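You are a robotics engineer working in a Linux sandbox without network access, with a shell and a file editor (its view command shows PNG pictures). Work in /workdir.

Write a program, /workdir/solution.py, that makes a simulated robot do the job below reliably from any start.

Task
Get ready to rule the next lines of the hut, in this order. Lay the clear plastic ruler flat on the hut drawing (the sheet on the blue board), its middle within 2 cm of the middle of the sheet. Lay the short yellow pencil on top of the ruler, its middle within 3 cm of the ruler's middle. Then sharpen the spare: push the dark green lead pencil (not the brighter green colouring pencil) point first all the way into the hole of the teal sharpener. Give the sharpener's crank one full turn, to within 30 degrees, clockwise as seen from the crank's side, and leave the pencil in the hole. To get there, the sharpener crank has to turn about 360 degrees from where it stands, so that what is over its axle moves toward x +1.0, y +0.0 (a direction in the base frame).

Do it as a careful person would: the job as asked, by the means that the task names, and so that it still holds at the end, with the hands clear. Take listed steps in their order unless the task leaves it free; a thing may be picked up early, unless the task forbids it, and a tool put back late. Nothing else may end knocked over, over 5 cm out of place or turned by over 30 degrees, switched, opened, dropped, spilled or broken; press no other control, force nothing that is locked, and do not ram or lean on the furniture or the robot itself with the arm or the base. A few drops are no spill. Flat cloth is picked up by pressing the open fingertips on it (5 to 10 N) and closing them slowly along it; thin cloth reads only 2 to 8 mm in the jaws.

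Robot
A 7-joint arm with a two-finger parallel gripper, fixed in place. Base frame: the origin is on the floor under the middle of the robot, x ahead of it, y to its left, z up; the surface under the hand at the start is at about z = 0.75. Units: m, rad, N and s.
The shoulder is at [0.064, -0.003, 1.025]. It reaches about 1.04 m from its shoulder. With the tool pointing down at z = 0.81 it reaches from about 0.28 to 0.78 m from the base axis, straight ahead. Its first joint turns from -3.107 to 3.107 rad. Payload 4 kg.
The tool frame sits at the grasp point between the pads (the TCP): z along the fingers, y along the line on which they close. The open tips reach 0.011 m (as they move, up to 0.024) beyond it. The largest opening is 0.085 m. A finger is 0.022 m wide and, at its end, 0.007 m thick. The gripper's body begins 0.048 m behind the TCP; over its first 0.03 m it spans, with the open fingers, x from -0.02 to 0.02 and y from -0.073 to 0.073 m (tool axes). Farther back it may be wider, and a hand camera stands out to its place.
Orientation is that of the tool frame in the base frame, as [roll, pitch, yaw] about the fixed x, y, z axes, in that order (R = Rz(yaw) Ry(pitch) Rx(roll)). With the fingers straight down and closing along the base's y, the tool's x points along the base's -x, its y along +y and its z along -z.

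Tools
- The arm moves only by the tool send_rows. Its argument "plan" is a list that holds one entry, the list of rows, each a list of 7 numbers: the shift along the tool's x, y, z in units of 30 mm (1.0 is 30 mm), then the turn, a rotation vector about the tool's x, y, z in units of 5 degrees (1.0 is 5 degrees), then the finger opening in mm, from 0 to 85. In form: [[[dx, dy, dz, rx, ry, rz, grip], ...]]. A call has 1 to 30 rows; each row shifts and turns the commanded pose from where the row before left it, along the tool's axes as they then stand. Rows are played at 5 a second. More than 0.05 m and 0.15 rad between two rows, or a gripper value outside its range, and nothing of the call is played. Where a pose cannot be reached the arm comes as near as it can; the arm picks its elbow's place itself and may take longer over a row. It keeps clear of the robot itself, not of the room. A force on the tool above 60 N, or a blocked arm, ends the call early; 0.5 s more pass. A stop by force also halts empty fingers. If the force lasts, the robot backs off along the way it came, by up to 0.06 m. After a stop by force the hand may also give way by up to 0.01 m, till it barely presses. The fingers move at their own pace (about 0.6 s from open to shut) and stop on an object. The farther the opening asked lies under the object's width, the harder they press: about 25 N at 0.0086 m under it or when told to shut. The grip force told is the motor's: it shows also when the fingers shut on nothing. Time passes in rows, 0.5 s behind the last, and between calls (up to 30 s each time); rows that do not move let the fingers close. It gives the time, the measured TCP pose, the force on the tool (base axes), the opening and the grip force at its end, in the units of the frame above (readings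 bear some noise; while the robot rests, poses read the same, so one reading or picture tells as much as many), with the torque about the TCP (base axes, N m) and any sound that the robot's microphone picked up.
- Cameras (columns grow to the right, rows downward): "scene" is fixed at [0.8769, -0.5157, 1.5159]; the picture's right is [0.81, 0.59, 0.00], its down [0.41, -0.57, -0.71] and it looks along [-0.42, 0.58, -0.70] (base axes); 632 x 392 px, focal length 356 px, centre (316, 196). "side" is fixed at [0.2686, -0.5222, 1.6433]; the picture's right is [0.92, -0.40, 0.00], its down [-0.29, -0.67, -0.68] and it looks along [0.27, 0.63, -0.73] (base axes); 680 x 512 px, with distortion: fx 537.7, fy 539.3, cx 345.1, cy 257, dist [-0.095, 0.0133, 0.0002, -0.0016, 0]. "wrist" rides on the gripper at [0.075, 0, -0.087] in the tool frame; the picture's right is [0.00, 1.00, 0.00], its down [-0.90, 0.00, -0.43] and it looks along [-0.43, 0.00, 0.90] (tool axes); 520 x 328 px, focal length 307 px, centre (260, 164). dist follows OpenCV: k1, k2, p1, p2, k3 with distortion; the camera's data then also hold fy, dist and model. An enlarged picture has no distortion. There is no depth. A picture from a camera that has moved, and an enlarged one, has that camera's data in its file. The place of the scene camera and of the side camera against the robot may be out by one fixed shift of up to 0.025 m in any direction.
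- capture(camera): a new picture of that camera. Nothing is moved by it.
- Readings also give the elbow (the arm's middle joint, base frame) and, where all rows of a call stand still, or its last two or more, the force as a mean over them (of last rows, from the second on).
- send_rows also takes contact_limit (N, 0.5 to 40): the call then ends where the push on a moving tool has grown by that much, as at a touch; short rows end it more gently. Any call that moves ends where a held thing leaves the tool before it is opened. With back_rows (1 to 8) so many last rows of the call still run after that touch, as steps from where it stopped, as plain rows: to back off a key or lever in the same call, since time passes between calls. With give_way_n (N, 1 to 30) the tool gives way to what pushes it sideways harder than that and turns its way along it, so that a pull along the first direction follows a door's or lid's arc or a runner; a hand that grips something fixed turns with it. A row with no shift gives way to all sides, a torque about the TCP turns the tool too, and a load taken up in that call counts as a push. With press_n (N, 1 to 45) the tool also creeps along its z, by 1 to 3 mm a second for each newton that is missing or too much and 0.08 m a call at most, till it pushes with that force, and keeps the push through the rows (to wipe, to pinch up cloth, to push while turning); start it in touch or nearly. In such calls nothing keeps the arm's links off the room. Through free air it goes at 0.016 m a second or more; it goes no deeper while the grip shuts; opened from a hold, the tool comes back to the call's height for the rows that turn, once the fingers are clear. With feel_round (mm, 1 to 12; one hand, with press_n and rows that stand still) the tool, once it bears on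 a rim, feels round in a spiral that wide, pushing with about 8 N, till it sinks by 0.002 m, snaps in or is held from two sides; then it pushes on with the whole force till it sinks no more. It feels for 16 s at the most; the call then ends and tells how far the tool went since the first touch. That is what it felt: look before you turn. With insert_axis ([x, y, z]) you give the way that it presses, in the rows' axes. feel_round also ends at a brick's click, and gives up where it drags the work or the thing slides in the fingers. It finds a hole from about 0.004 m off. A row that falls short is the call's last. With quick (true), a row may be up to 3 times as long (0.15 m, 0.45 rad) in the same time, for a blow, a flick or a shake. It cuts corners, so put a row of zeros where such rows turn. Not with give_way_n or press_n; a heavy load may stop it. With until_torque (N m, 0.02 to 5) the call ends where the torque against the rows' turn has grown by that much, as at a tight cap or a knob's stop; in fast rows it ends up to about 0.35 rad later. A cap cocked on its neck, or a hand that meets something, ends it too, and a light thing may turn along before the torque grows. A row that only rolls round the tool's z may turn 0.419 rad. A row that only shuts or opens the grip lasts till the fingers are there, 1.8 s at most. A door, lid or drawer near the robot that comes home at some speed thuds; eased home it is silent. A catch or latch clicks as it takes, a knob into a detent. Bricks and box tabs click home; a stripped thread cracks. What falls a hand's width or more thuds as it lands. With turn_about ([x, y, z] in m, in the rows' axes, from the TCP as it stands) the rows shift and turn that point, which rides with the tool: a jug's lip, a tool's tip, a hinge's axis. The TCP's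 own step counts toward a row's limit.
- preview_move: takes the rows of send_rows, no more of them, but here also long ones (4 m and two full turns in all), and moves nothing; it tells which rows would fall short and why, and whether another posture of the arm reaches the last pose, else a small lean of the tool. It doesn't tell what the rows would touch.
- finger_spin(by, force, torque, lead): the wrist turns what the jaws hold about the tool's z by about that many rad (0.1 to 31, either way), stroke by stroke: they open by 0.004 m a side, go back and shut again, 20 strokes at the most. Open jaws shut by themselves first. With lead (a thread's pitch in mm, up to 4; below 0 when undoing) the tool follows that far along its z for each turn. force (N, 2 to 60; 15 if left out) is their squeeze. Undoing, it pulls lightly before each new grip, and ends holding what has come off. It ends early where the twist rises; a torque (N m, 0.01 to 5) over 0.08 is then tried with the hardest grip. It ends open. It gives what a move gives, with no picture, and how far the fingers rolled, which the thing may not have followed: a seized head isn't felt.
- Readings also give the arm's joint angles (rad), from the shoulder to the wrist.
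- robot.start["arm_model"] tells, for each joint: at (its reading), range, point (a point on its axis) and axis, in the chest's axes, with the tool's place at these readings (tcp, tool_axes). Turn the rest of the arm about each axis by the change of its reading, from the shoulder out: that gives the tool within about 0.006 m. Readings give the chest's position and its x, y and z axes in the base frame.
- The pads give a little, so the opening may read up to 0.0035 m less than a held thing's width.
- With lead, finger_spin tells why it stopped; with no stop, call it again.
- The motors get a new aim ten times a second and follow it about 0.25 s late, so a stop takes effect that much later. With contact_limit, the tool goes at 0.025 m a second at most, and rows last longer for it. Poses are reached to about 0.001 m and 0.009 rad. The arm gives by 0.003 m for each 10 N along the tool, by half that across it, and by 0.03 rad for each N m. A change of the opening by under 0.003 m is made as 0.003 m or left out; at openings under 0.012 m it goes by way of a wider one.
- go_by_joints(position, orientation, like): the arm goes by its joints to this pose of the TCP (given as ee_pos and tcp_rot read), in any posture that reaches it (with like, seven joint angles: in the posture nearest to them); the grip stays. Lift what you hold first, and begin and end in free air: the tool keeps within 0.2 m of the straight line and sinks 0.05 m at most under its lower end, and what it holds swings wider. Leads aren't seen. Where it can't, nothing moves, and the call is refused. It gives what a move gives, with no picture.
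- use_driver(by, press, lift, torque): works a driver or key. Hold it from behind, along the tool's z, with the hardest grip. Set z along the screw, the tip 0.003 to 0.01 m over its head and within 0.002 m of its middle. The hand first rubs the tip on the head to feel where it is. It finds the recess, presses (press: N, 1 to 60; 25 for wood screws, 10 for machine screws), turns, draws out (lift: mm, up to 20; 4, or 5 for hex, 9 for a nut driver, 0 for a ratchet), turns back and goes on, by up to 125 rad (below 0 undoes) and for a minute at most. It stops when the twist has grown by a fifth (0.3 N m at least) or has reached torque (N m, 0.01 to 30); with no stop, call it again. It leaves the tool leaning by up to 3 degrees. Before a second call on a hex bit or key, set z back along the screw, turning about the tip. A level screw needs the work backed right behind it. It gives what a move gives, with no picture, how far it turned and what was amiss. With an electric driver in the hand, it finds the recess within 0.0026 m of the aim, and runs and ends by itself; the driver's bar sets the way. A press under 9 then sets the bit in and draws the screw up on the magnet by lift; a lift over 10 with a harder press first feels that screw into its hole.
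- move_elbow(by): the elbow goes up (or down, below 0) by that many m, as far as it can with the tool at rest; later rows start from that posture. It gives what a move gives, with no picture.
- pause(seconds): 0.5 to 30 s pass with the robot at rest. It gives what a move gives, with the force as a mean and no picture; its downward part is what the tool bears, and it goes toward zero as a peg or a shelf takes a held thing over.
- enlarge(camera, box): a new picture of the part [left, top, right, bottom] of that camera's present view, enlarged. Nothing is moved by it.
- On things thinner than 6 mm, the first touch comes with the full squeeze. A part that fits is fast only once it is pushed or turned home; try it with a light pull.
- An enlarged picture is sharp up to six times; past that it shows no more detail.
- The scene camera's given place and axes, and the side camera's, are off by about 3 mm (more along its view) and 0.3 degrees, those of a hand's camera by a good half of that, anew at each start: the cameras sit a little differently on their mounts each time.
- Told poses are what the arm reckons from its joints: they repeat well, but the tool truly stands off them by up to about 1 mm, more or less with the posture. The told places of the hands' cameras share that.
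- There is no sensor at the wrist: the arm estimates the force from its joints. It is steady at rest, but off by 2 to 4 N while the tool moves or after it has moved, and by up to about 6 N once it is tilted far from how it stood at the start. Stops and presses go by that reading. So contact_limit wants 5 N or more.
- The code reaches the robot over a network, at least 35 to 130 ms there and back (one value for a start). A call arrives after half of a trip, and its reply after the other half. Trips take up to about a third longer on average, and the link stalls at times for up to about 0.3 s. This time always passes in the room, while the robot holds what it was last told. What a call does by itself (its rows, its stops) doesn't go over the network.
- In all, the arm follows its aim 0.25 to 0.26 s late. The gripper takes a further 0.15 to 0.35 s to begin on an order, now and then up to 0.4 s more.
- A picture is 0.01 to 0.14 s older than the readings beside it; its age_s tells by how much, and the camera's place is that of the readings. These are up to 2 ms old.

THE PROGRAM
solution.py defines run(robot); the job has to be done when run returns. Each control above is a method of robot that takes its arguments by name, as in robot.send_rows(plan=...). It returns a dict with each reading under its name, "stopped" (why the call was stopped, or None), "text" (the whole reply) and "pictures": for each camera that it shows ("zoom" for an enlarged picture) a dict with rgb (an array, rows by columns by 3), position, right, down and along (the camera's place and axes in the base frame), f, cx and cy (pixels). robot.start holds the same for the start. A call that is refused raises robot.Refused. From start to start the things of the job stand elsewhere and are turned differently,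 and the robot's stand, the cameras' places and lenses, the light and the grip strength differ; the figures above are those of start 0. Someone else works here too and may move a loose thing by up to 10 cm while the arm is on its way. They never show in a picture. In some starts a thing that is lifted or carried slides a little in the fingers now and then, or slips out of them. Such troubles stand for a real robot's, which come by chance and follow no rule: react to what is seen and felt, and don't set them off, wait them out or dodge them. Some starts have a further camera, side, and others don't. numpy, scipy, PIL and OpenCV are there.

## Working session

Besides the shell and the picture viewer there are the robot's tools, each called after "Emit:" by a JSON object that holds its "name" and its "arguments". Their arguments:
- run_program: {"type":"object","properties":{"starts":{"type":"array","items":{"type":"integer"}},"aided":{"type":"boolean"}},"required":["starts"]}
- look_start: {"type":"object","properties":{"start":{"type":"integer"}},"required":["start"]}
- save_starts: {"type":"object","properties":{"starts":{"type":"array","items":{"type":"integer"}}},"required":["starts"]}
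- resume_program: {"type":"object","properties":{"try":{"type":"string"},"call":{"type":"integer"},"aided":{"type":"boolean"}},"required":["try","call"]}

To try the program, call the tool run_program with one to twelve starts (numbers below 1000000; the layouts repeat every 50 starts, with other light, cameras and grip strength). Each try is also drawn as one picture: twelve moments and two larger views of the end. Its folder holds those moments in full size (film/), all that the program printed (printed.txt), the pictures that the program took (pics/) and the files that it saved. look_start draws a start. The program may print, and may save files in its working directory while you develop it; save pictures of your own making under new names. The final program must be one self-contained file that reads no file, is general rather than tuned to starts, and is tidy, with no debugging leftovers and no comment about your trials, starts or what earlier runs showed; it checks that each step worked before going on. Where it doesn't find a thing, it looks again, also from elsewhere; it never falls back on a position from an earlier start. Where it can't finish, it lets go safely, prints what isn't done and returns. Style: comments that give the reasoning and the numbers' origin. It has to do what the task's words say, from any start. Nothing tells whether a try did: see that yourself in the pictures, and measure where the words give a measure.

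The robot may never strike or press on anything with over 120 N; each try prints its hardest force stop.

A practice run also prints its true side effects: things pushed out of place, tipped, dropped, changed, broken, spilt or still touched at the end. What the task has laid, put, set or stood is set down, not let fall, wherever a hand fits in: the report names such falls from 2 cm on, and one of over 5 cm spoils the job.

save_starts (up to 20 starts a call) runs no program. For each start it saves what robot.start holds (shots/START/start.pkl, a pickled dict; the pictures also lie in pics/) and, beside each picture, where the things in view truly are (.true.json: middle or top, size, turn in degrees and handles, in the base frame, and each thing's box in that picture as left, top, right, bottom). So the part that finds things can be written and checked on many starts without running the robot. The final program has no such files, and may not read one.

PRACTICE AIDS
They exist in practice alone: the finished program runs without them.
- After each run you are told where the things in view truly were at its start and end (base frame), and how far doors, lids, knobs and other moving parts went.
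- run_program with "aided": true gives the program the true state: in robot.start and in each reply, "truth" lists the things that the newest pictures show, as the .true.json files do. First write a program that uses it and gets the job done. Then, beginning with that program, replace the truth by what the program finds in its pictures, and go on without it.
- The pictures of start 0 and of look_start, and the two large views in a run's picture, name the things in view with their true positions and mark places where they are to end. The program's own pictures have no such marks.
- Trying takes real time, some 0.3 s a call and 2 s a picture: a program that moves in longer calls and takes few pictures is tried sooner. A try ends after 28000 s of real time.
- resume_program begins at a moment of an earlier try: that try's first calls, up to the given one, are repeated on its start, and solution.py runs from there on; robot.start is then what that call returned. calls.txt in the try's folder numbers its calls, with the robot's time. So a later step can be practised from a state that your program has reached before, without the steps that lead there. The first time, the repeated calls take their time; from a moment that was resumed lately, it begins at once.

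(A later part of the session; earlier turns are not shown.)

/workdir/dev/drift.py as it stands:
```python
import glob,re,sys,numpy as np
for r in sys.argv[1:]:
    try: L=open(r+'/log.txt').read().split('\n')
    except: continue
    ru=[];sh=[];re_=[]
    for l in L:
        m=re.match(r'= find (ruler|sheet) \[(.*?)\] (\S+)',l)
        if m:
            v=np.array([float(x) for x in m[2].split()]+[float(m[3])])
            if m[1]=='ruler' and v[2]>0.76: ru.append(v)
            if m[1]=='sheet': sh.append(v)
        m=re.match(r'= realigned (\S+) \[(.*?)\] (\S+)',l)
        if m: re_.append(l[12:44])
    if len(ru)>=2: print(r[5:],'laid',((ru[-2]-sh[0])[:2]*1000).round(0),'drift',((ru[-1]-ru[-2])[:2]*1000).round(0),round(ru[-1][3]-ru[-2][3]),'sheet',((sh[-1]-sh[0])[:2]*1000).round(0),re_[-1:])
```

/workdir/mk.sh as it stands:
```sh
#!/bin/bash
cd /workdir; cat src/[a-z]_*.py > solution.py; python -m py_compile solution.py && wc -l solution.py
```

Emit:
{"name": "resume_program", "arguments": {"try": "066_start634", "call": 80, "aided": true}}

```text
start 634: the program ran to its end; ended at 386 s after 208 calls; force stops 0; side effects: none; picture: runs/071_start634/film.png
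truly, at the start (base frame, m): clear ruler middle [0.305, 0.256, 0.751], turned 0.0 degrees; green writing pad top [0.66, 0.548, 0.763], turned -90.0 degrees; short yellow pencil middle [0.458, 0.746, 0.754], turned -90.0 degrees; green soft lead pencil middle [0.437, 0.239, 0.754], turned 85.0 degrees; hole of the pencil sharpener top [0.65, -0.146, 0.824], turned -90.0 degrees; sharpener crank middle [0.65, -0.197, 0.8], turned to 0.0 degrees (shut 0.0, open 360.0); long set square middle [0.599, -0.016, 0.751], turned -86.0 degrees; shavings drawer middle [0.65, -0.136, 0.768], slid to 0.0 (shut 0.0, open 0.05); even-sided set square middle [0.683, 0.114, 0.751], turned -86.0 degrees; white eraser middle [0.58, 0.295, 0.756], turned -65.0 degrees
truly, at the end (base frame, m): clear ruler middle [0.655, 0.551, 0.764], turned 2.0 degrees; green writing pad top [0.66, 0.548, 0.763], turned -90.0 degrees; short yellow pencil middle [0.608, 0.505, 0.767], turned -172.0 degrees; green soft lead pencil middle [0.437, 0.239, 0.754], turned 85.0 degrees; hole of the pencil sharpener top [0.65, -0.146, 0.824], turned -90.0 degrees; sharpener crank middle [0.65, -0.197, 0.8], turned to 0.0 degrees (shut 0.0, open 360.0); drawing of the hut middle [0.656, 0.55, 0.763], its own corners [[0.761, 0.402, 0.763], [0.76, 0.699, 0.763], [0.55, 0.698, 0.763], [0.551, 0.401, 0.763]], 100% lying open; green writing pad middle [0.66, 0.548, 0.761], turned 93.0 degrees; blue lap board middle [0.668, 0.549, 0.755], turned 91.0 degrees; white eraser middle [0.58, 0.295, 0.756], turned -65.0 degrees; protractor middle [0.686, 0.247, 0.751], turned -98.0 degrees; blank sheet of paper middle [0.915, 0.52, 0.75], its own corners [[0.806, 0.666, 0.75], [0.814, 0.369, 0.75], [1.024, 0.374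, 0.75], [1.016, 0.671, 0.75]], 100% lying open; even-sided set square middle [0.683, 0.114, 0.751], turned -86.0 degrees; red coloured pencil middle [0.785, 0.169, 0.758], turned 89.0 degrees; dish of green paint middle [0.89, 0.765, 0.759], turned -90.0 degrees; orange coloured pencil middle [0.804, 0.162, 0.758], turned 90.0 degrees
truly, parts that move: sharpener crank turns from 0 (shut) to 360 (open) degrees: 0 at the start, 0 to 0 on the way, 0 at the end; shavings drawer slides from 0 (shut) to 50 (open) mm: 0 at the start, 0 to 0 on the way, 0 at the end; lamp shade turns from -50 (shut) to 50 (open) degrees: -0 at the start, -0 to -0 on the way, -0 at the end; watercolour box lid turns from 0 (shut) to 115 (open) degrees: 115 at the start, 115 to 115 on the way, 115 at the end
closed   z791.1 w7.9 ruler[653 551 764] 0.0 0 yel[636 608 767] -162.0 59 sheet[656 550 763] top0.763
None
laid     z949.3 w84.8 ruler[653 551 764] 0.0 0 yel[649 549 768] 178.0 60 sheet[656 550 763] top0.763
on paper z820.1 w16.4 ruler[653 551 764] 0.0 0 yel[619 599 767] -140.0 60 sheet[656 550 763] top0.763
closed   z791.3 w7.9 ruler[653 551 764] 0.0 0 yel[618 600 767] -141.0 60 sheet[656 550 763] top0.763
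None
laid     z949.0 w85.1 ruler[653 551 764] 0.0 0 yel[648 551 768] 179.0 60 sheet[656 550 763] top0.763
on paper z818.7 w16.4 ruler[653 551 764] 0.0 0 yel[606 615 767] -146.0 60 sheet[656 550 763] top0.763
closed   z790.8 w7.9 ruler[654 550 764] 0.0 1 yel[605 616 767] -148.0 60 sheet[656 550 763] top0.763
None
laid     z949.3 w85.1 ruler[654 550 764] 0.0 0 yel[648 549 768] 179.0 60 sheet[656 550 763] top0.763
on paper z819.9 w16.4 ruler[654 550 764] 0.0 0 yel[612 593 767] -151.0 60 sheet[656 550 763] top0.763
closed   z796.9 w0.0 ruler[654 550 764] 1.0 0 yel[613 592 767] -151.0 75 sheet[656 550 763] top0.763
closed   z791.1 w7.9 ruler[654 550 764] 1.0 0 yel[612 594 767] -154.0 180 sheet[656 550 763] top0.763
None
laid     z948.7 w85.1 ruler[653 550 764] 1.0 0 yel[649 550 768] 178.0 180 sheet[656 550 763] top0.765
on paper z820.0 w16.4 ruler[654 550 764] 1.0 0 yel[620 609 767] -149.0 180 sheet[656 550 763] top0.766
closed   z791.1 w7.9 ruler[655 550 764] 1.0 0 yel[619 610 767] -152.0 179 sheet[656 550 763] top0.766
None
laid     z948.8 w85.1 ruler[655 551 764] 2.0 0 yel[649 550 768] 180.0 180 sheet[656 550 763] top0.763
on paper z819.7 w15.7 ruler[655 551 764] 2.0 1 yel[608 505 767] -172.0 180 sheet[656 550 763] top0.763
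```

```bash
cd /workdir && ./mk.sh && grep "= find ruler\|TROUBLE\|measure_sharpener (" runs/066_start630/log.txt | cut -c1-330 | head -20; grep -n "slide_ruler" -A9 runs/066_start630/log.txt | grep "press" | cut -c1-140 | head -20
```

```text
1495 solution.py
= measure_sharpener (Sighting(middle=array([ 0.6014, -0.2472,  0.824 ]), heading=np.float64(1.566228920228114), doubt=np.float64(0.2549025227814166)), array([-0.0001, -0.0003, -0.0016]), Sighting(middle=array([0.2063, 0.0008, 0.75  ]), heading=np.float64(0.0038944482803345715), doubt=0))
= find ruler [0.4256 0.0713 0.751 ] -1.5 doubt 0.56
= find ruler [0.3394 0.1478 0.751 ] -0.5 doubt 0.56
= find ruler [0.2561 0.227  0.751 ] 1.0 doubt 0.60
= find ruler [0.3701 0.2388 0.751 ] 1.5 doubt 0.56
= find ruler [0.3977 0.2456 0.751 ] 2.0 doubt 0.56
= find ruler [0.4103 0.3002 0.751 ] 1.0 doubt 0.56
= find ruler [0.3995 0.396  0.751 ] 2.5 doubt 0.56
= find ruler [0.3816 0.4169 0.751 ] 1.5 doubt 0.56
= find ruler [0.2665 0.4176 0.751 ] 3.0 doubt 0.56
= find ruler [0.2334 0.4148 0.751 ] 3.5 doubt 0.56
TROUBLE it slipped out of the fingers
= find ruler [0.3476 0.4314 0.751 ] 1.5 doubt 0.56
= find ruler [0.2456 0.4318 0.751 ] 4.0 doubt 0.56
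= find ruler [0.6082 0.4013 0.764 ] 0.5 doubt 0.56
= find ruler [0.6087 0.4018 0.764 ] -0.5 doubt 0.39
49-  38 67s send 2 press=7 [0.4411 0.0711 0.7757] F [1 2 6] w 8.1 q [ 0.1  0.6 -0.1  2.   0.2  0.5 -0.4] 
50-  39 70s send 13 press=7 [0.3469 0.1556 0.7755] F [5 0 5] w 8.5 q [ 0.4  0.6 -0.1  2.2  0.1  0.3 -0.6] 
63-  47 82s send 2 press=7 [0.3577 0.1478 0.7758] F [-1  1  7] w 8.5 q [ 0.4  0.6 -0.1  2.2  0.1  0.4 -0.6] 
64-  48 86s send 13 press=7 [0.267  0.2364 0.7754] F [4 0 7] w 8.9 q [ 0.8  0.5 -0.   2.3  0.   0.3 -0.9] 
77-  56 98s send 2 press=7 [0.2752 0.2273 0.7758] F [0 0 7] w 8.9 q [ 0.8  0.5 -0.   2.3  0.1  0.3 -0.9] 
78-  57 101s send 13 press=7 [0.404  0.2437 0.7753] F [-2  1  8] w 8.9 q [ 0.6  0.7 -0.1  1.9  0.1  0.5 -0.7] 
91-  65 113s send 2 press=7 [0.3855 0.2394 0.7757] F [2 2 8] w 7.0 q [ 0.6  0.7 -0.1  2.   0.1  0.5 -0.7] 
92-  66 114s send 4 press=7 [0.4167 0.2472 0.7755] F [-3  0  7] w 7.0 q [ 0.5  0.7 -0.1  1.9  0.1  0.6 -0.7] 
105-  74 127s send 2 press=7 [0.413  0.2465 0.7759] F [1 2 6] w 8.5 q [ 0.5  0.7 -0.1  1.9  0.1  0.6 -0.7] 
106-  75 129s send 7 press=7 [0.4253 0.309  0.7755] F [-1 -1  8] w 8.9 q [ 0.7  0.8 -0.1  1.7  0.1  0.7 -0.7] 
119-  83 141s send 2 press=7 [0.4266 0.2999 0.7758] F [0 1 6] w 8.5 q [ 0.6  0.7 -0.1  1.8  0.1  0.6 -0.7] 
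120-  84 144s send 11 press=7 [0.4165 0.4071 0.7755] F [ 2 -1  7] w 8.9 q [ 0.8  0.8 -0.1  1.5  0.1  0.8 -0.9] 
134-  93 159s send 2 press=7 [0.4154 0.3966 0.7757] F [2 3 5] w 7.0 q [ 0.8  0.8 -0.1  1.5  0.1  0.8 -0.8] 
135-  94 161s send 4 press=7 [0.3969 0.4213 0.7756] F [ 4 -1  8] w 7.8 q [ 0.9  0.8 -0.1  1.5  0.1  0.8 -0.9] 
148-  102 174s send 2 press=7 [0.3969 0.4179 0.7756] F [2 1 6] w 7.0 q [ 0.9  0.8 -0.   1.5  0.1  0.8 -0.9] 
149-  103 177s send 13 press=7 [0.2695 0.418  0.7756] F [3 1 6] w 7.0 q [ 1.1  0.7 -0.   1.8  0.   0.6 -1.1] 
162-  111 190s send 2 press=7 [0.306  0.42   0.7758] F [0 0 9] w 8.5 q [ 1.   0.8 -0.   1.7  0.   0.7 -1. ] 
163-  112 192s send 4 press=7 [0.2713 0.4189 0.7757] F [6 2 8] w 8.5 q [ 1.1  0.7 -0.   1.8  0.   0.6 -1.1] 
200-  136 228s send 2 press=7 [0.3867 0.4325 0.7756] F [ 1 -1  6] w 8.9 q [ 0.9  0.8  0.   1.5 -0.   0.8 -0.9] 
201-  137 231s send 13 press=7 [0.2651 0.4352 0.7756] F [5 1 8] w 8.9 q [ 1.2  0.8  0.   1.7 -0.   0.7 -1.1] 
```

Emit:
{"name": "run_program", "arguments": {"starts": [684,734,651,653,655,658,660,662,664,666,669,672]}}

```text
start 684: the program ran to its end; ended at 235 s after 132 calls; force stops 0; side effects: none; picture: runs/072_start684/film.png
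truly, at the start (base frame, m): clear ruler middle [0.305, 0.256, 0.751], turned 0.0 degrees; green writing pad top [0.66, 0.548, 0.763], turned -90.0 degrees; short yellow pencil middle [0.458, 0.746, 0.754], turned -90.0 degrees; green soft lead pencil middle [0.437, 0.239, 0.754], turned 85.0 degrees; hole of the pencil sharpener top [0.65, -0.146, 0.824], turned -90.0 degrees; sharpener crank middle [0.65, -0.197, 0.8], turned to 0.0 degrees (shut 0.0, open 360.0); long set square middle [0.599, -0.016, 0.751], turned -86.0 degrees; even-sided set square middle [0.683, 0.115, 0.751], turned -86.0 degrees; white eraser middle [0.58, 0.295, 0.756], turned -65.0 degrees; protractor middle [0.686, 0.247, 0.751], turned -98.0 degrees; red coloured pencil middle [0.785, 0.169, 0.758], turned 89.0 degrees; orange coloured pencil middle [0.804, 0.162, 0.758], turned 90.0 degrees; shavings drawer middle [0.65, -0.136, 0.768], slid to 0.0 (shut 0.0, open 0.05); green coloured pencil middle [0.823, 0.166, 0.758], turned 91.0 degrees; wooden pencil tray middle [0.835, 0.165, 0.756], turned -90.0 degrees
truly, at the end (base frame, m): clear ruler middle [0.659, 0.553, 0.764], turned 0.0 degrees; green writing pad top [0.66, 0.548, 0.763], turned -90.0 degrees; short yellow pencil middle [0.656, 0.554, 0.768], turned 180.0 degrees; green soft lead pencil middle [0.65, -0.071, 0.821], turned -90.0 degrees; hole of the pencil sharpener top [0.65, -0.146, 0.824], turned -90.0 degrees; sharpener crank middle [0.648, -0.197, 0.8], turned to 364.6 degrees (shut 0.0, open 360.0); long set square middle [0.599, -0.016, 0.751], turned -86.0 degrees; shavings drawer middle [0.65, -0.136, 0.768], slid to 0.0 (shut 0.0, open 0.05); even-sided set square middle [0.683, 0.115, 0.751],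 turned -86.0 degrees; green wax crayon middle [0.833, -0.036, 0.759], turned 0.0 degrees; red wax crayon middle [0.833, 0.01, 0.759], turned -2.0 degrees; yellow wax crayon middle [0.837, -0.013, 0.759], turned 2.0 degrees; brown wax crayon middle [0.833, -0.082, 0.759], turned 2.0 degrees; blue wax crayon middle [0.837, -0.059, 0.759], turned -2.0 degrees; orange crayon tray middle [0.835, -0.05, 0.757], turned -90.0 degrees; pink wax crayon middle [0.837, -0.105, 0.759], turned 0.0 degrees
truly, parts that move: sharpener crank turns from 0 (shut) to 360 (open) degrees: 0 at the start, 0 to 364.7 on the way, 364.6 at the end; shavings drawer slides from 0 (shut) to 50 (open) mm: 0 at the start, 0 to 0 on the way, 0 at the end; ink pad lid turns from 0 (shut) to 170 (open) degrees: 170 at the start, 170 to 170 on the way, 170 at the end; lamp shade turns from -50 (shut) to 50 (open) degrees: -0 at the start, -0 to -0 on the way, -0 at the end; watercolour box lid turns from 0 (shut) to 115 (open) degrees: 115 at the start, 115 to 115 on the way, 115 at the end
Done. The ruler lies 6 mm from the sheet's middle and the yellow pencil 5 mm from the ruler's; the green pencil is all the way in and the crank has turned 363 degrees.

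start 734: the program ran to its end; ended at 237 s after 133 calls; force stops 0; side effects: none; picture: runs/072_start734/film.png
truly, at the start (base frame, m): clear ruler middle [0.305, 0.256, 0.751], turned 0.0 degrees; green writing pad top [0.66, 0.548, 0.763], turned -90.0 degrees; short yellow pencil middle [0.458, 0.746, 0.754], turned -90.0 degrees; green soft lead pencil middle [0.437, 0.239, 0.754], turned 85.0 degrees; hole of the pencil sharpener top [0.65, -0.146, 0.824], turned -90.0 degrees; sharpener crank middle [0.65, -0.197, 0.8], turned to 0.0 degrees (shut 0.0, open 360.0); long set square middle [0.599, -0.016, 0.751], turned -86.0 degrees; even-sided set square middle [0.683, 0.114, 0.751], turned -86.0 degrees; white eraser middle [0.58, 0.295, 0.756], turned -65.0 degrees; shavings drawer middle [0.65, -0.136, 0.768], slid to 0.0 (shut 0.0, open 0.05)
truly, at the end (base frame, m): clear ruler middle [0.655, 0.548, 0.764], turned -1.0 degrees; green writing pad top [0.66, 0.548, 0.763], turned -90.0 degrees; short yellow pencil middle [0.649, 0.547, 0.768], turned -177.0 degrees; green soft lead pencil middle [0.65, -0.071, 0.821], turned -89.0 degrees; hole of the pencil sharpener top [0.65, -0.146, 0.824], turned -90.0 degrees; sharpener crank middle [0.649, -0.197, 0.8], turned to 362.0 degrees (shut 0.0, open 360.0); long set square middle [0.599, -0.016, 0.751], turned -86.0 degrees; shavings drawer middle [0.65, -0.136, 0.768], slid to 0.0 (shut 0.0, open 0.05); even-sided set square middle [0.683, 0.114, 0.751], turned -86.0 degrees; green wax crayon middle [0.833, -0.036, 0.759], turned 0.0 degrees; red wax crayon middle [0.833, 0.01, 0.759], turned -2.0 degrees; yellow wax crayon middle [0.837, -0.013, 0.759], turned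 2.0 degrees; brown wax crayon middle [0.833, -0.082, 0.759], turned 2.0 degrees; blue wax crayon middle [0.837, -0.059, 0.759], turned -2.0 degrees; orange crayon tray middle [0.835, -0.05, 0.757], turned -90.0 degrees; pink wax crayon middle [0.837, -0.105, 0.759], turned 0.0 degrees
truly, parts that move: sharpener crank turns from 0 (shut) to 360 (open) degrees: 0 at the start, -1.1 to 362 on the way, 362 at the end; shavings drawer slides from 0 (shut) to 50 (open) mm: 0 at the start, 0 to 0 on the way, 0 at the end; lamp shade turns from -50 (shut) to 50 (open) degrees: -0 at the start, -0 to -0 on the way, -0 at the end; ink pad lid turns from 0 (shut) to 170 (open) degrees: 170 at the start, 170 to 170 on the way, 170 at the end; watercolour box lid turns from 0 (shut) to 115 (open) degrees: 115 at the start, 115 to 115 on the way, 115 at the end
Done. The ruler lies 2 mm from the sheet's middle and the yellow pencil 2 mm from the ruler's; the green pencil is all the way in and the crank has turned 363 degrees.

start 651: the program ran to its end; ended at 333 s after 192 calls; force stops 0; side effects: none; picture: runs/072_start651/film.png
truly, at the start (base frame, m): clear ruler middle [0.265, 0.161, 0.751], turned 0.0 degrees; green writing pad top [0.61, 0.548, 0.763], turned -90.0 degrees; short yellow pencil middle [0.481, 0.532, 0.754], turned -90.0 degrees; green soft lead pencil middle [0.421, -0.016, 0.754], turned 83.0 degrees; hole of the pencil sharpener top [0.6, -0.146, 0.824], turned -90.0 degrees; sharpener crank middle [0.6, -0.197, 0.8], turned to 0.0 degrees (shut 0.0, open 360.0); white eraser middle [0.53, 0.295, 0.756], turned -65.0 degrees; long set square middle [0.549, -0.016, 0.751], turned -86.0 degrees; even-sided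 set square middle [0.633, 0.114, 0.751], turned -86.0 degrees; protractor middle [0.636, 0.247, 0.751], turned -98.0 degrees
truly, at the end (base frame, m): clear ruler middle [0.608, 0.549, 0.764], turned 1.0 degrees; green writing pad top [0.61, 0.548, 0.763], turned -90.0 degrees; short yellow pencil middle [0.602, 0.547, 0.768], turned 180.0 degrees; green soft lead pencil middle [0.601, -0.071, 0.821], turned -91.0 degrees; hole of the pencil sharpener top [0.6, -0.146, 0.824], turned -90.0 degrees; sharpener crank middle [0.597, -0.197, 0.8], turned to 366.4 degrees (shut 0.0, open 360.0); long set square middle [0.549, -0.016, 0.751], turned -86.0 degrees; shavings drawer middle [0.6, -0.136, 0.768], slid to 0.0 (shut 0.0, open 0.05); even-sided set square middle [0.633, 0.114, 0.751], turned -86.0 degrees; green wax crayon middle [0.783, -0.036, 0.759], turned 0.0 degrees; red wax crayon middle [0.783, 0.01, 0.759], turned -2.0 degrees; brown wax crayon middle [0.783, -0.082, 0.759], turned 2.0 degrees; yellow wax crayon middle [0.787, -0.013, 0.759], turned 2.0 degrees; blue wax crayon middle [0.787, -0.059, 0.759], turned -2.0 degrees; orange crayon tray middle [0.785, -0.05, 0.757], turned -90.0 degrees; pink wax crayon middle [0.787, -0.105, 0.759], turned 0.0 degrees
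truly, parts that move: sharpener crank turns from 0 (shut) to 360 (open) degrees: 0 at the start, 0 to 366.4 on the way, 366.4 at the end; shavings drawer slides from 0 (shut) to 50 (open) mm: 0 at the start, 0 to 0 on the way, 0 at the end; ink pad lid turns from 0 (shut) to 170 (open) degrees: 170 at the start, 170 to 170 on the way, 170 at the end
Done. The ruler lies 4 mm from the sheet's middle and the yellow pencil 1 mm from the ruler's; the green pencil is all the way in and the crank has turned 366 degrees.

start 653: the program ran to its end; ended at 227 s after 135 calls; force stops 0; side effects: none; picture: runs/072_start653/film.png
truly, at the start (base frame, m): clear ruler middle [0.356, 0.345, 0.751], turned 0.0 degrees; green writing pad top [0.61, 0.548, 0.763], turned -90.0 degrees; short yellow pencil middle [0.27, 0.511, 0.754], turned -90.0 degrees; green soft lead pencil middle [0.511, 0.166, 0.754], turned -53.0 degrees; hole of the pencil sharpener top [0.6, -0.146, 0.824], turned -90.0 degrees; sharpener crank middle [0.6, -0.197, 0.8], turned to 0.0 degrees (shut 0.0, open 360.0); white eraser middle [0.53, 0.295, 0.756], turned -65.0 degrees; protractor middle [0.636, 0.247, 0.751], turned -98.0 degrees; even-sided set square middle [0.633, 0.114, 0.751], turned -86.0 degrees; long set square middle [0.549, -0.016, 0.751], turned -86.0 degrees
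truly, at the end (base frame, m): clear ruler middle [0.607, 0.551, 0.764], turned 1.0 degrees; green writing pad top [0.61, 0.548, 0.763], turned -90.0 degrees; short yellow pencil middle [0.612, 0.552, 0.768], turned 2.0 degrees; green soft lead pencil middle [0.6, -0.071, 0.821], turned -90.0 degrees; hole of the pencil sharpener top [0.6, -0.146, 0.824], turned -90.0 degrees; sharpener crank middle [0.598, -0.197, 0.8], turned to 365.6 degrees (shut 0.0, open 360.0); long set square middle [0.549, -0.016, 0.751], turned -86.0 degrees; shavings drawer middle [0.6, -0.136, 0.768], slid to 0.0 (shut 0.0, open 0.05); even-sided set square middle [0.633, 0.114, 0.751], turned -86.0 degrees; green wax crayon middle [0.783, -0.036, 0.759], turned 0.0 degrees; red wax crayon middle [0.783, 0.01, 0.759], turned -2.0 degrees; yellow wax crayon middle [0.787, -0.013, 0.759], turned 2.0 degrees; brown wax crayon middle [0.783, -0.082, 0.759], turned 2.0 degrees; blue wax crayon middle [0.787, -0.059, 0.759], turned -2.0 degrees; orange crayon tray middle [0.785, -0.05, 0.757], turned -90.0 degrees; pink wax crayon middle [0.787, -0.105, 0.759], turned 0.0 degrees
truly, parts that move: sharpener crank turns from 0 (shut) to 360 (open) degrees: 0 at the start, -1 to 365.8 on the way, 365.6 at the end; shavings drawer slides from 0 (shut) to 50 (open) mm: 0 at the start, 0 to 0 on the way, 0 at the end; ink pad lid turns from 0 (shut) to 170 (open) degrees: 170 at the start, 170 to 170 on the way, 170 at the end
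Done. The ruler lies 3 mm from the sheet's middle and the yellow pencil 5 mm from the ruler's; the green pencil is all the way in and the crank has turned 363 degrees.

start 655: the program ran to its end; ended at 257 s after 157 calls; force stops 0; side effects: none; picture: runs/072_start655/film.png
truly, at the start (base frame, m): clear ruler middle [0.29, 0.124, 0.751], turned 0.0 degrees; green writing pad top [0.61, 0.448, 0.763], turned -90.0 degrees; short yellow pencil middle [0.283, 0.581, 0.754], turned -90.0 degrees; green soft lead pencil middle [0.467, 0.01, 0.754], turned 19.0 degrees; hole of the pencil sharpener top [0.6, -0.246, 0.824], turned -90.0 degrees; sharpener crank middle [0.6, -0.297, 0.8], turned to 0.0 degrees (shut 0.0, open 360.0)
truly, at the end (base frame, m): clear ruler middle [0.603, 0.451, 0.764], turned 0.0 degrees; green writing pad top [0.61, 0.448, 0.763], turned -90.0 degrees; short yellow pencil middle [0.601, 0.452, 0.768], turned -179.0 degrees; green soft lead pencil middle [0.601, -0.171, 0.821], turned -91.0 degrees; hole of the pencil sharpener top [0.6, -0.246, 0.824], turned -90.0 degrees; sharpener crank middle [0.6, -0.297, 0.8], turned to 360.1 degrees (shut 0.0, open 360.0); long set square middle [0.549, -0.116, 0.751], turned -86.0 degrees; shavings drawer middle [0.6, -0.236, 0.768], slid to 0.0 (shut 0.0, open 0.05); even-sided set square middle [0.633, 0.015, 0.751], turned -86.0 degrees; green wax crayon middle [0.783, -0.136, 0.759], turned 0.0 degrees; red wax crayon middle [0.783, -0.09, 0.759], turned -2.0 degrees; yellow wax crayon middle [0.787, -0.113, 0.759], turned 2.0 degrees; blue wax crayon middle [0.787, -0.159, 0.759], turned -2.0 degrees; brown wax crayon middle [0.783, -0.182, 0.759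], turned 2.0 degrees; orange crayon tray middle [0.785, -0.15, 0.757], turned -90.0 degrees; pink wax crayon middle [0.787, -0.205, 0.759], turned 0.0 degrees
truly, parts that move: sharpener crank turns from 0 (shut) to 360 (open) degrees: 0 at the start, -4.1 to 360.1 on the way, 360.1 at the end; shavings drawer slides from 0 (shut) to 50 (open) mm: 0 at the start, 0 to 0 on the way, 0 at the end; lamp shade turns from -50 (shut) to 50 (open) degrees: -0 at the start, -0 to -0 on the way, -0 at the end; ink pad lid turns from 0 (shut) to 170 (open) degrees: 170 at the start, 170 to 170 on the way, 170 at the end
Done. The ruler lies 1 mm from the sheet's middle and the yellow pencil 4 mm from the ruler's; the green pencil is all the way in and the crank has turned 360 degrees.

start 658: the program ran to its end; ended at 227 s after 128 calls; force stops 0; side effects: none; picture: runs/072_start658/film.png
truly, at the start (base frame, m): clear ruler middle [0.368, 0.206, 0.751], turned 0.0 degrees; green writing pad top [0.66, 0.548, 0.763], turned -90.0 degrees; short yellow pencil middle [0.494, 0.318, 0.754], turned -90.0 degrees; green soft lead pencil middle [0.428, 0.054, 0.754], turned -142.0 degrees; hole of the pencil sharpener top [0.65, -0.146, 0.824], turned -90.0 degrees; sharpener crank middle [0.65, -0.197, 0.8], turned to 0.0 degrees (shut 0.0, open 360.0); ink pad middle [0.684, -0.51, 0.855], turned -90.0 degrees; long set square middle [0.599, -0.016, 0.751], turned -86.0 degrees; ink pad lid middle [0.759, -0.51, 0.867], turned to 170.0 degrees (shut 0.0, open 170.0)
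truly, at the end (base frame, m): clear ruler middle [0.655, 0.553, 0.764], turned -1.0 degrees; green writing pad top [0.66, 0.548, 0.763], turned -90.0 degrees; short yellow pencil middle [0.652, 0.55, 0.768], turned 178.0 degrees; green soft lead pencil middle [0.65, -0.071, 0.821], turned -89.0 degrees; hole of the pencil sharpener top [0.65, -0.146, 0.824], turned -90.0 degrees; sharpener crank middle [0.647, -0.197, 0.8], turned to 366.7 degrees (shut 0.0, open 360.0); long set square middle [0.599, -0.016, 0.751], turned -86.0 degrees; shavings drawer middle [0.65, -0.136, 0.768], slid to 0.0 (shut 0.0, open 0.05); even-sided set square middle [0.683, 0.114, 0.751], turned -86.0 degrees; green wax crayon middle [0.833, -0.036, 0.759], turned 0.0 degrees; red wax crayon middle [0.833, 0.01, 0.759], turned -2.0 degrees; yellow wax crayon middle [0.837, -0.013, 0.759], turned 2.0 degrees; brown wax crayon middle [0.833, -0.082, 0.759], turned 2.0 degrees; blue wax crayon middle [0.837, -0.059, 0.759], turned -2.0 degrees; orange crayon tray middle [0.835, -0.05, 0.757], turned -90.0 degrees; pink wax crayon middle [0.837, -0.105, 0.759], turned 0.0 degrees
truly, parts that move: sharpener crank turns from 0 (shut) to 360 (open) degrees: 0 at the start, 0 to 366.7 on the way, 366.7 at the end; ink pad lid turns from 0 (shut) to 170 (open) degrees: 170 at the start, 170 to 170 on the way, 170 at the end; shavings drawer slides from 0 (shut) to 50 (open) mm: 0 at the start, 0 to 0 on the way, 0 at the end; right table drawer slides from 0 (shut) to 320 (open) mm: 0 at the start, 0 to 0 on the way, 0 at the end
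Done. The ruler lies 2 mm from the sheet's middle and the yellow pencil 4 mm from the ruler's; the green pencil is all the way in and the crank has turned 366 degrees.

start 660: the program ran to its end; ended at 255 s after 142 calls; force stops 0; side effects: none; picture: runs/072_start660/film.png
truly, at the start (base frame, m): clear ruler middle [0.388, 0.383, 0.751], turned 0.0 degrees; green writing pad top [0.61, 0.498, 0.763], turned -90.0 degrees; short yellow pencil middle [0.306, 0.295, 0.754], turned -90.0 degrees; green soft lead pencil middle [0.333, -0.016, 0.754], turned 63.0 degrees; hole of the pencil sharpener top [0.6, -0.196, 0.824], turned -90.0 degrees; sharpener crank middle [0.6, -0.247, 0.8], turned to 0.0 degrees (shut 0.0, open 360.0); long set square middle [0.549, -0.066, 0.751], turned -86.0 degrees
truly, at the end (base frame, m): clear ruler middle [0.606, 0.501, 0.764], turned 1.0 degrees; green writing pad top [0.61, 0.498, 0.763], turned -90.0 degrees; short yellow pencil middle [0.608, 0.497, 0.768], turned -1.0 degrees; green soft lead pencil middle [0.6, -0.121, 0.821], turned -90.0 degrees; hole of the pencil sharpener top [0.6, -0.196, 0.824], turned -90.0 degrees; sharpener crank middle [0.598, -0.247, 0.8], turned to 364.2 degrees (shut 0.0, open 360.0); long set square middle [0.549, -0.066, 0.751], turned -86.0 degrees; shavings drawer middle [0.6, -0.186, 0.768], slid to 0.0 (shut 0.0, open 0.05); even-sided set square middle [0.633, 0.064, 0.751], turned -86.0 degrees; green wax crayon middle [0.783, -0.086, 0.759], turned 0.0 degrees; red wax crayon middle [0.783, -0.04, 0.759], turned -2.0 degrees; yellow wax crayon middle [0.787, -0.063, 0.759], turned 2.0 degrees; blue wax crayon middle [0.787, -0.109, 0.759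], turned -2.0 degrees; brown wax crayon middle [0.783, -0.132, 0.759], turned 2.0 degrees; orange crayon tray middle [0.785, -0.1, 0.757], turned -90.0 degrees; pink wax crayon middle [0.787, -0.155, 0.759], turned 0.0 degrees
truly, parts that move: sharpener crank turns from 0 (shut) to 360 (open) degrees: 0 at the start, 0 to 364.2 on the way, 364.2 at the end; shavings drawer slides from 0 (shut) to 50 (open) mm: 0 at the start, 0 to 0 on the way, 0 at the end; right table drawer slides from 0 (shut) to 320 (open) mm: 0 at the start, 0 to 0 on the way, 0 at the end; ink pad lid turns from 0 (shut) to 170 (open) degrees: 170 at the start, 170 to 170 on the way, 170 at the end
Done. The ruler lies 2 mm from the sheet's middle and the yellow pencil 6 mm from the ruler's; the green pencil is all the way in and the crank has turned 363 degrees.

start 662: the program ran to its end; ended at 289 s after 173 calls; force stops 0; side effects: none; picture: runs/072_start662/film.png
truly, at the start (base frame, m): clear ruler middle [0.605, -0.035, 0.751], turned -45.0 degrees; green writing pad top [0.924, -0.008, 0.763], turned -135.0 degrees; short yellow pencil middle [0.87, 0.241, 0.754], turned -135.0 degrees; green soft lead pencil middle [0.417, -0.163, 0.754], turned 137.0 degrees; hole of the pencil sharpener top [0.427, -0.492, 0.824], turned -135.0 degrees; sharpener crank middle [0.391, -0.528, 0.8], turned to 0.0 degrees (shut 0.0, open 360.0); long set square middle [0.483, -0.364, 0.751], turned -131.0 degrees; white eraser middle [0.689, -0.131, 0.756], turned -110.0 degrees; even-sided set square middle [0.635, -0.331, 0.751], turned -131.0 degrees
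truly, at the end (base frame, m): clear ruler middle [0.925, -0.005, 0.764], turned -1.0 degrees; green writing pad top [0.924, -0.008, 0.763], turned -135.0 degrees; short yellow pencil middle [0.92, -0.002, 0.768], turned 178.0 degrees; green soft lead pencil middle [0.48, -0.439, 0.821], turned -135.0 degrees; hole of the pencil sharpener top [0.427, -0.492, 0.824], turned -135.0 degrees; sharpener crank middle [0.39, -0.527, 0.8], turned to 364.0 degrees (shut 0.0, open 360.0); long set square middle [0.483, -0.364, 0.751], turned -131.0 degrees; shavings drawer middle [0.434, -0.485, 0.768], slid to 0.0 (shut 0.0, open 0.05); even-sided set square middle [0.635, -0.331, 0.751], turned -131.0 degrees; green wax crayon middle [0.634, -0.544, 0.759], turned -45.0 degrees; brown wax crayon middle [0.602, -0.576, 0.759], turned -43.0 degrees; red wax crayon middle [0.667, -0.511, 0.759], turned -47.0 degrees; blue wax crayon middle [0.621, -0.563, 0.759], turned -47.0 degrees; yellow wax crayon middle [0.653, -0.53, 0.759], turned -43.0 degrees; orange crayon tray middle [0.626, -0.555, 0.757], turned -135.0 degrees; pink wax crayon middle [0.588, -0.595, 0.759], turned -45.0 degrees
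truly, parts that move: sharpener crank turns from 0 (shut) to 360 (open) degrees: 0 at the start, -1.4 to 364 on the way, 364 at the end; shavings drawer slides from 0 (shut) to 50 (open) mm: 0 at the start, 0 to 0 on the way, 0 at the end; lamp shade turns from -50 (shut) to 50 (open) degrees: -0 at the start, -0 to -0 on the way, -0 at the end; ink pad lid turns from 0 (shut) to 170 (open) degrees: 170 at the start, 170 to 170 on the way, 170 at the end; watercolour box lid turns from 0 (shut) to 115 (open) degrees: 115 at the start, 115 to 115 on the way, 115 at the end
Done. The ruler lies 2 mm from the sheet's middle and the yellow pencil 5 mm from the ruler's; the green pencil is all the way in and the crank has turned 366 degrees.

start 664: the program ran to its end; ended at 241 s after 144 calls; force stops 0; side effects: none; picture: runs/072_start664/film.png
truly, at the start (base frame, m): clear ruler middle [0.368, 0.37, 0.751], turned 0.0 degrees; green writing pad top [0.66, 0.548, 0.763], turned -90.0 degrees; short yellow pencil middle [0.398, 0.58, 0.754], turned -90.0 degrees; green soft lead pencil middle [0.4, 0.19, 0.754], turned -18.0 degrees; hole of the pencil sharpener top [0.65, -0.146, 0.824], turned -90.0 degrees; sharpener crank middle [0.65, -0.197, 0.8], turned to 0.0 degrees (shut 0.0, open 360.0)
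truly, at the end (base frame, m): clear ruler middle [0.654, 0.549, 0.764], turned 0.0 degrees; green writing pad top [0.66, 0.548, 0.763], turned -90.0 degrees; short yellow pencil middle [0.653, 0.549, 0.768], turned 180.0 degrees; green soft lead pencil middle [0.65, -0.071, 0.821], turned -89.0 degrees; hole of the pencil sharpener top [0.65, -0.146, 0.824], turned -90.0 degrees; sharpener crank middle [0.649, -0.197, 0.8], turned to 361.2 degrees (shut 0.0, open 360.0); long set square middle [0.599, -0.016, 0.751], turned -86.0 degrees; shavings drawer middle [0.65, -0.136, 0.768], slid to 0.0 (shut 0.0, open 0.05); even-sided set square middle [0.683, 0.115, 0.751], turned -86.0 degrees; green wax crayon middle [0.833, -0.036, 0.759], turned 0.0 degrees; red wax crayon middle [0.833, 0.01, 0.759], turned -2.0 degrees; yellow wax crayon middle [0.837, -0.013, 0.759], turned 2.0 degrees; brown wax crayon middle [0.833, -0.082, 0.759], turned 2.0 degrees; blue wax crayon middle [0.837, -0.059, 0.759], turned -2.0 degrees; orange crayon tray middle [0.835, -0.05, 0.757], turned -90.0 degrees; pink wax crayon middle [0.837, -0.105, 0.759], turned 0.0 degrees
truly, parts that move: sharpener crank turns from 0 (shut) to 360 (open) degrees: 0 at the start, -0.7 to 361.2 on the way, 361.2 at the end; shavings drawer slides from 0 (shut) to 50 (open) mm: 0 at the start, 0 to 0 on the way, 0 at the end; ink pad lid turns from 0 (shut) to 170 (open) degrees: 170 at the start, 170 to 170 on the way, 170 at the end; lamp shade turns from -50 (shut) to 50 (open) degrees: -0 at the start, -0 to -0 on the way, -0 at the end
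Done. The ruler lies 0 mm from the sheet's middle and the yellow pencil 5 mm from the ruler's; the green pencil is all the way in and the crank has turned 363 degrees.

start 666: the program ran to its end; ended at 237 s after 138 calls; force stops 0; side effects: none; picture: runs/072_start666/film.png
truly, at the start (base frame, m): clear ruler middle [0.321, 0.069, 0.751], turned 0.0 degrees; green writing pad top [0.61, 0.398, 0.763], turned -90.0 degrees; short yellow pencil middle [0.289, 0.56, 0.754], turned -90.0 degrees; green soft lead pencil middle [0.458, 0.045, 0.754], turned -61.0 degrees; hole of the pencil sharpener top [0.6, -0.296, 0.824], turned -90.0 degrees; sharpener crank middle [0.6, -0.347, 0.8], turned to 0.0 degrees (shut 0.0, open 360.0); white eraser middle [0.53, 0.145, 0.756], turned -65.0 degrees; protractor middle [0.636, 0.097, 0.751], turned -98.0 degrees; even-sided set square middle [0.633, -0.036, 0.751], turned -86.0 degrees; long set square middle [0.549, -0.166, 0.751], turned -86.0 degrees; red coloured pencil middle [0.735, 0.019, 0.758], turned 89.0 degrees; orange coloured pencil middle [0.754, 0.012, 0.758], turned 90.0 degrees; green coloured pencil middle [0.773, 0.016, 0.758], turned 91.0 degrees; drawing of the hut middle [0.605, 0.4, 0.763], its own corners [[0.71, 0.251, 0.763], [0.71, 0.548, 0.763], [0.5, 0.548, 0.763], [0.5, 0.251, 0.763]], 100% lying open; green writing pad middle [0.61, 0.398, 0.761], turned 93.0 degrees
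truly, at the end (base frame, m): clear ruler middle [0.603, 0.401, 0.764], turned -1.0 degrees; green writing pad top [0.61, 0.398, 0.763], turned -90.0 degrees; short yellow pencil middle [0.603, 0.4, 0.768], turned 180.0 degrees; green soft lead pencil middle [0.6, -0.221, 0.821], turned -90.0 degrees; hole of the pencil sharpener top [0.6, -0.296, 0.824], turned -90.0 degrees; sharpener crank middle [0.597, -0.347, 0.8], turned to 366.3 degrees (shut 0.0, open 360.0); long set square middle [0.549, -0.166, 0.751], turned -86.0 degrees; shavings drawer middle [0.6, -0.286, 0.768], slid to 0.0 (shut 0.0, open 0.05); even-sided set square middle [0.633, -0.036, 0.751], turned -86.0 degrees; green wax crayon middle [0.783, -0.186, 0.759], turned 0.0 degrees; red wax crayon middle [0.783, -0.14, 0.759], turned -2.0 degrees; yellow wax crayon middle [0.787, -0.163, 0.759], turned 2.0 degrees; blue wax crayon middle [0.787, -0.209, 0.759], turned -2.0 degrees; brown wax crayon middle [0.783, -0.232, 0.759], turned 2.0 degrees; orange crayon tray middle [0.785, -0.2, 0.757], turned -90.0 degrees; pink wax crayon middle [0.787, -0.255, 0.759], turned 0.0 degrees
truly, parts that move: sharpener crank turns from 0 (shut) to 360 (open) degrees: 0 at the start, 0 to 366.3 on the way, 366.3 at the end; lamp shade turns from -50 (shut) to 50 (open) degrees: -0 at the start, -0 to -0 on the way, -0 at the end; shavings drawer slides from 0 (shut) to 50 (open) mm: 0 at the start, 0 to 0 on the way, 0 at the end
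Done. The ruler lies 2 mm from the sheet's middle and the yellow pencil 7 mm from the ruler's; the green pencil is all the way in and the crank has turned 363 degrees.

start 669: the program ran to its end; ended at 257 s after 145 calls; force stops 0; side effects: none; picture: runs/072_start669/film.png
truly, at the start (base frame, m): clear ruler middle [0.259, 0.599, 0.751], turned 0.0 degrees; green writing pad top [0.61, 0.548, 0.763], turned -90.0 degrees; short yellow pencil middle [0.444, 0.464, 0.754], turned -90.0 degrees; green soft lead pencil middle [0.324, 0.07, 0.754], turned 76.0 degrees; hole of the pencil sharpener top [0.6, -0.146, 0.824], turned -90.0 degrees; sharpener crank middle [0.6, -0.197, 0.8], turned to 0.0 degrees (shut 0.0, open 360.0); shavings drawer middle [0.6, -0.136, 0.768], slid to 0.0 (shut 0.0, open 0.05); long set square middle [0.549, -0.016, 0.751], turned -86.0 degrees
truly, at the end (base frame, m): clear ruler middle [0.603, 0.55, 0.764], turned 1.0 degrees; green writing pad top [0.61, 0.548, 0.763], turned -90.0 degrees; short yellow pencil middle [0.61, 0.546, 0.768], turned -2.0 degrees; green soft lead pencil middle [0.6, -0.071, 0.821], turned -90.0 degrees; hole of the pencil sharpener top [0.6, -0.146, 0.824], turned -90.0 degrees; sharpener crank middle [0.598, -0.197, 0.8], turned to 363.7 degrees (shut 0.0, open 360.0); long set square middle [0.549, -0.016, 0.751], turned -86.0 degrees; shavings drawer middle [0.6, -0.136, 0.768], slid to 0.0 (shut 0.0, open 0.05); even-sided set square middle [0.633, 0.115, 0.751], turned -86.0 degrees; green wax crayon middle [0.783, -0.036, 0.759], turned 0.0 degrees; red wax crayon middle [0.783, 0.01, 0.759], turned -2.0 degrees; brown wax crayon middle [0.783, -0.082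, 0.759], turned 2.0 degrees; yellow wax crayon middle [0.787, -0.013, 0.759], turned 2.0 degrees; blue wax crayon middle [0.787, -0.059, 0.759], turned -2.0 degrees; orange crayon tray middle [0.785, -0.05, 0.757], turned -90.0 degrees; pink wax crayon middle [0.787, -0.105, 0.759], turned 0.0 degrees
truly, parts that move: sharpener crank turns from 0 (shut) to 360 (open) degrees: 0 at the start, 0 to 363.8 on the way, 363.7 at the end; shavings drawer slides from 0 (shut) to 50 (open) mm: 0 at the start, 0 to 0 on the way, 0 at the end; ink pad lid turns from 0 (shut) to 170 (open) degrees: 170 at the start, 170 to 170 on the way, 170 at the end; lamp shade turns from -50 (shut) to 50 (open) degrees: -0 at the start, -0 to -0 on the way, -0 at the end
Done. The ruler lies 2 mm from the sheet's middle and the yellow pencil 2 mm from the ruler's; the green pencil is all the way in and the crank has turned 363 degrees.

start 672: the program ran to its end; ended at 255 s after 151 calls; force stops 0; side effects: none; picture: runs/072_start672/film.png
truly, at the start (base frame, m): clear ruler middle [0.413, 0.25, 0.751], turned 0.0 degrees; green writing pad top [0.61, 0.498, 0.763], turned -90.0 degrees; short yellow pencil middle [0.225, 0.5, 0.754], turned -90.0 degrees; green soft lead pencil middle [0.402, -0.148, 0.754], turned 49.0 degrees; hole of the pencil sharpener top [0.6, -0.196, 0.824], turned -90.0 degrees; sharpener crank middle [0.6, -0.247, 0.8], turned to 0.0 degrees (shut 0.0, open 360.0); long set square middle [0.549, -0.066, 0.751], turned -86.0 degrees; ink pad middle [0.634, -0.56, 0.855], turned -90.0 degrees; ink pad lid middle [0.709, -0.56, 0.867], turned to 170.0 degrees (shut 0.0, open 170.0); pink wax crayon middle [0.787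, -0.155, 0.759], turned 0.0 degrees
truly, at the end (base frame, m): clear ruler middle [0.603, 0.502, 0.764], turned 0.0 degrees; green writing pad top [0.61, 0.498, 0.763], turned -90.0 degrees; short yellow pencil middle [0.608, 0.505, 0.768], turned 0.0 degrees; green soft lead pencil middle [0.6, -0.121, 0.821], turned -90.0 degrees; hole of the pencil sharpener top [0.6, -0.196, 0.824], turned -90.0 degrees; sharpener crank middle [0.6, -0.247, 0.8], turned to 359.0 degrees (shut 0.0, open 360.0); long set square middle [0.549, -0.066, 0.751], turned -86.0 degrees; shavings drawer middle [0.6, -0.186, 0.768], slid to 0.0 (shut 0.0, open 0.05); even-sided set square middle [0.633, 0.064, 0.751], turned -86.0 degrees; green wax crayon middle [0.783, -0.086, 0.759], turned 0.0 degrees; red wax crayon middle [0.783, -0.04, 0.759], turned -2.0 degrees; yellow wax crayon middle [0.787, -0.063, 0.759], turned 2.0 degrees; blue wax crayon middle [0.787, -0.109, 0.759], turned -2.0 degrees; brown wax crayon middle [0.783, -0.132, 0.759], turned 2.0 degrees; orange crayon tray middle [0.785, -0.1, 0.757], turned -90.0 degrees; pink wax crayon middle [0.787, -0.155, 0.759], turned 0.0 degrees
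truly, parts that move: sharpener crank turns from 0 (shut) to 360 (open) degrees: 0 at the start, -4 to 359 on the way, 359 at the end; ink pad lid turns from 0 (shut) to 170 (open) degrees: 170 at the start, 170 to 170 on the way, 170 at the end; shavings drawer slides from 0 (shut) to 50 (open) mm: 0 at the start, 0 to 0 on the way, 0 at the end; lamp shade turns from -50 (shut) to 50 (open) degrees: -0 at the start, -0 to -0 on the way, -0 at the end
Done. The ruler lies 2 mm from the sheet's middle and the yellow pencil 5 mm from the ruler's; the green pencil is all the way in and the crank has turned 363 degrees.
```

```bash
cd /workdir && python br.py runs/072* | sed 's/STOP[0-9]*:row [0-9]*: the held thing left the to*//g; s/survey sh measure sh//' | cut -c1-330; python dev/drift.py runs/072* | cut -c1-80
```

```text
072_start651  ru slide ru slide ru slide ru slide ru slide ru slide ru slide ru carry ru sh ye take ye out=None@137 gr take out=-49 turn turn ru sh ye out=-49
072_start653  ru slide ru carry ru sh ye take ye out=None@81 gr take out=-49 turn turn ru sh ye out=-49
072_start655  ru slide ru slide !!46:it is no longer where it was ru slide ru carry ru sh ye take ye out=None@102 gr take out=-49 turn  !!133:it slipped out of the fingers turn turn ru sh ye out=-49
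072_start658  ru slide ru carry ru sh ye take ye out=None@81 gr take out=-50 turn turn ru sh ye out=-50
072_start660  ru slide ru slide ru carry ru sh ye take ye out=None@91 gr take out=-50 turn turn ru sh ye out=-49
072_start662  ru slide !!36:it is no longer where it was ru slide ru slide ru carry ru sh ye take ye out=None@105 gr take  !!116:it slipped out of the fingers out=None@121 gr take out=-50 turn turn ru sh ye out=-49
072_start664  ru slide !!38:it is no longer where it was ru slide ru carry ru sh ye take ye out=None@95 gr take out=-49 turn turn ru sh ye out=-49
072_start666  ru slide ru slide ru carry ru sh ye take ye out=None@91 gr take out=-50 turn turn ru sh ye out=-50
072_start669  ru slide ru carry ru sh ye take ye out=None@92 gr take out=-49 turn turn ru sh ye out=-50
072_start672  ru slide ru slide ru carry ru sh ye take ye out=None@91 gr take out=-49 turn turn ru sh ye out=-49
072_start684  ru slide ru carry ru sh ye take ye out=None@84 gr take out=-49 turn turn ru sh ye out=-49
072_start734  ru slide ru carry ru sh ye take ye out=None@85 gr take out=-49 turn turn ru sh ye out=-49
072_start651 laid [ 1. -1.] drift [ 0. -1.] -1 sheet [-2. -0.] ['2.7 [-0. -1.] -
072_start653 laid [0. 1.] drift [ 0. -1.] 0 sheet [-2.  0.] ['2.94 [0.  0.5] 0.0
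072_start655 laid [-1.  2.] drift [ 0. -1.] 0 sheet [-1. -0.] ['3.51 [0. 0.] 0.0
072_start658 laid [ 4. -3.] drift [0. 3.] 0 sheet [ 3. -2.] ['3.51 [-0.   0.5] 0
072_start660 laid [ 1. -0.] drift [-1. -2.] 1 sheet [-1. -1.] ['2.76 [-0.  -0.5]
072_start662 laid [ 2. -0.] drift [0. 0.] 1 sheet [-0.  1.] ['3.65 [ 0.  -0.5] 2
072_start664 laid [-0. -1.] drift [-1.  1.] 0 sheet [-1.  1.] ['3.36 [0. 0.] 0.0
072_start666 laid [-0. -2.] drift [-1. -1.] -1 sheet [ 1. -2.] ['2.92 [ 0. -1.] 
072_start669 laid [ 1. -3.] drift [-1. -0.] 0 sheet [ 1. -1.] ['2.72 [0. 0.] -2.
072_start672 laid [-1. -2.] drift [1. 2.] 0 sheet [-0. -2.] ['2.7 [0.  1.5] 0.0'
072_start684 laid [2. 1.] drift [-3.  2.] 0 sheet [-5. -2.] ['3.4 [-0.   1.5] 0.
072_start734 laid [-0. -1.] drift [0. 0.] 0 sheet [-0.  1.] ['3.33 [ 0. -1.] 2.0
```

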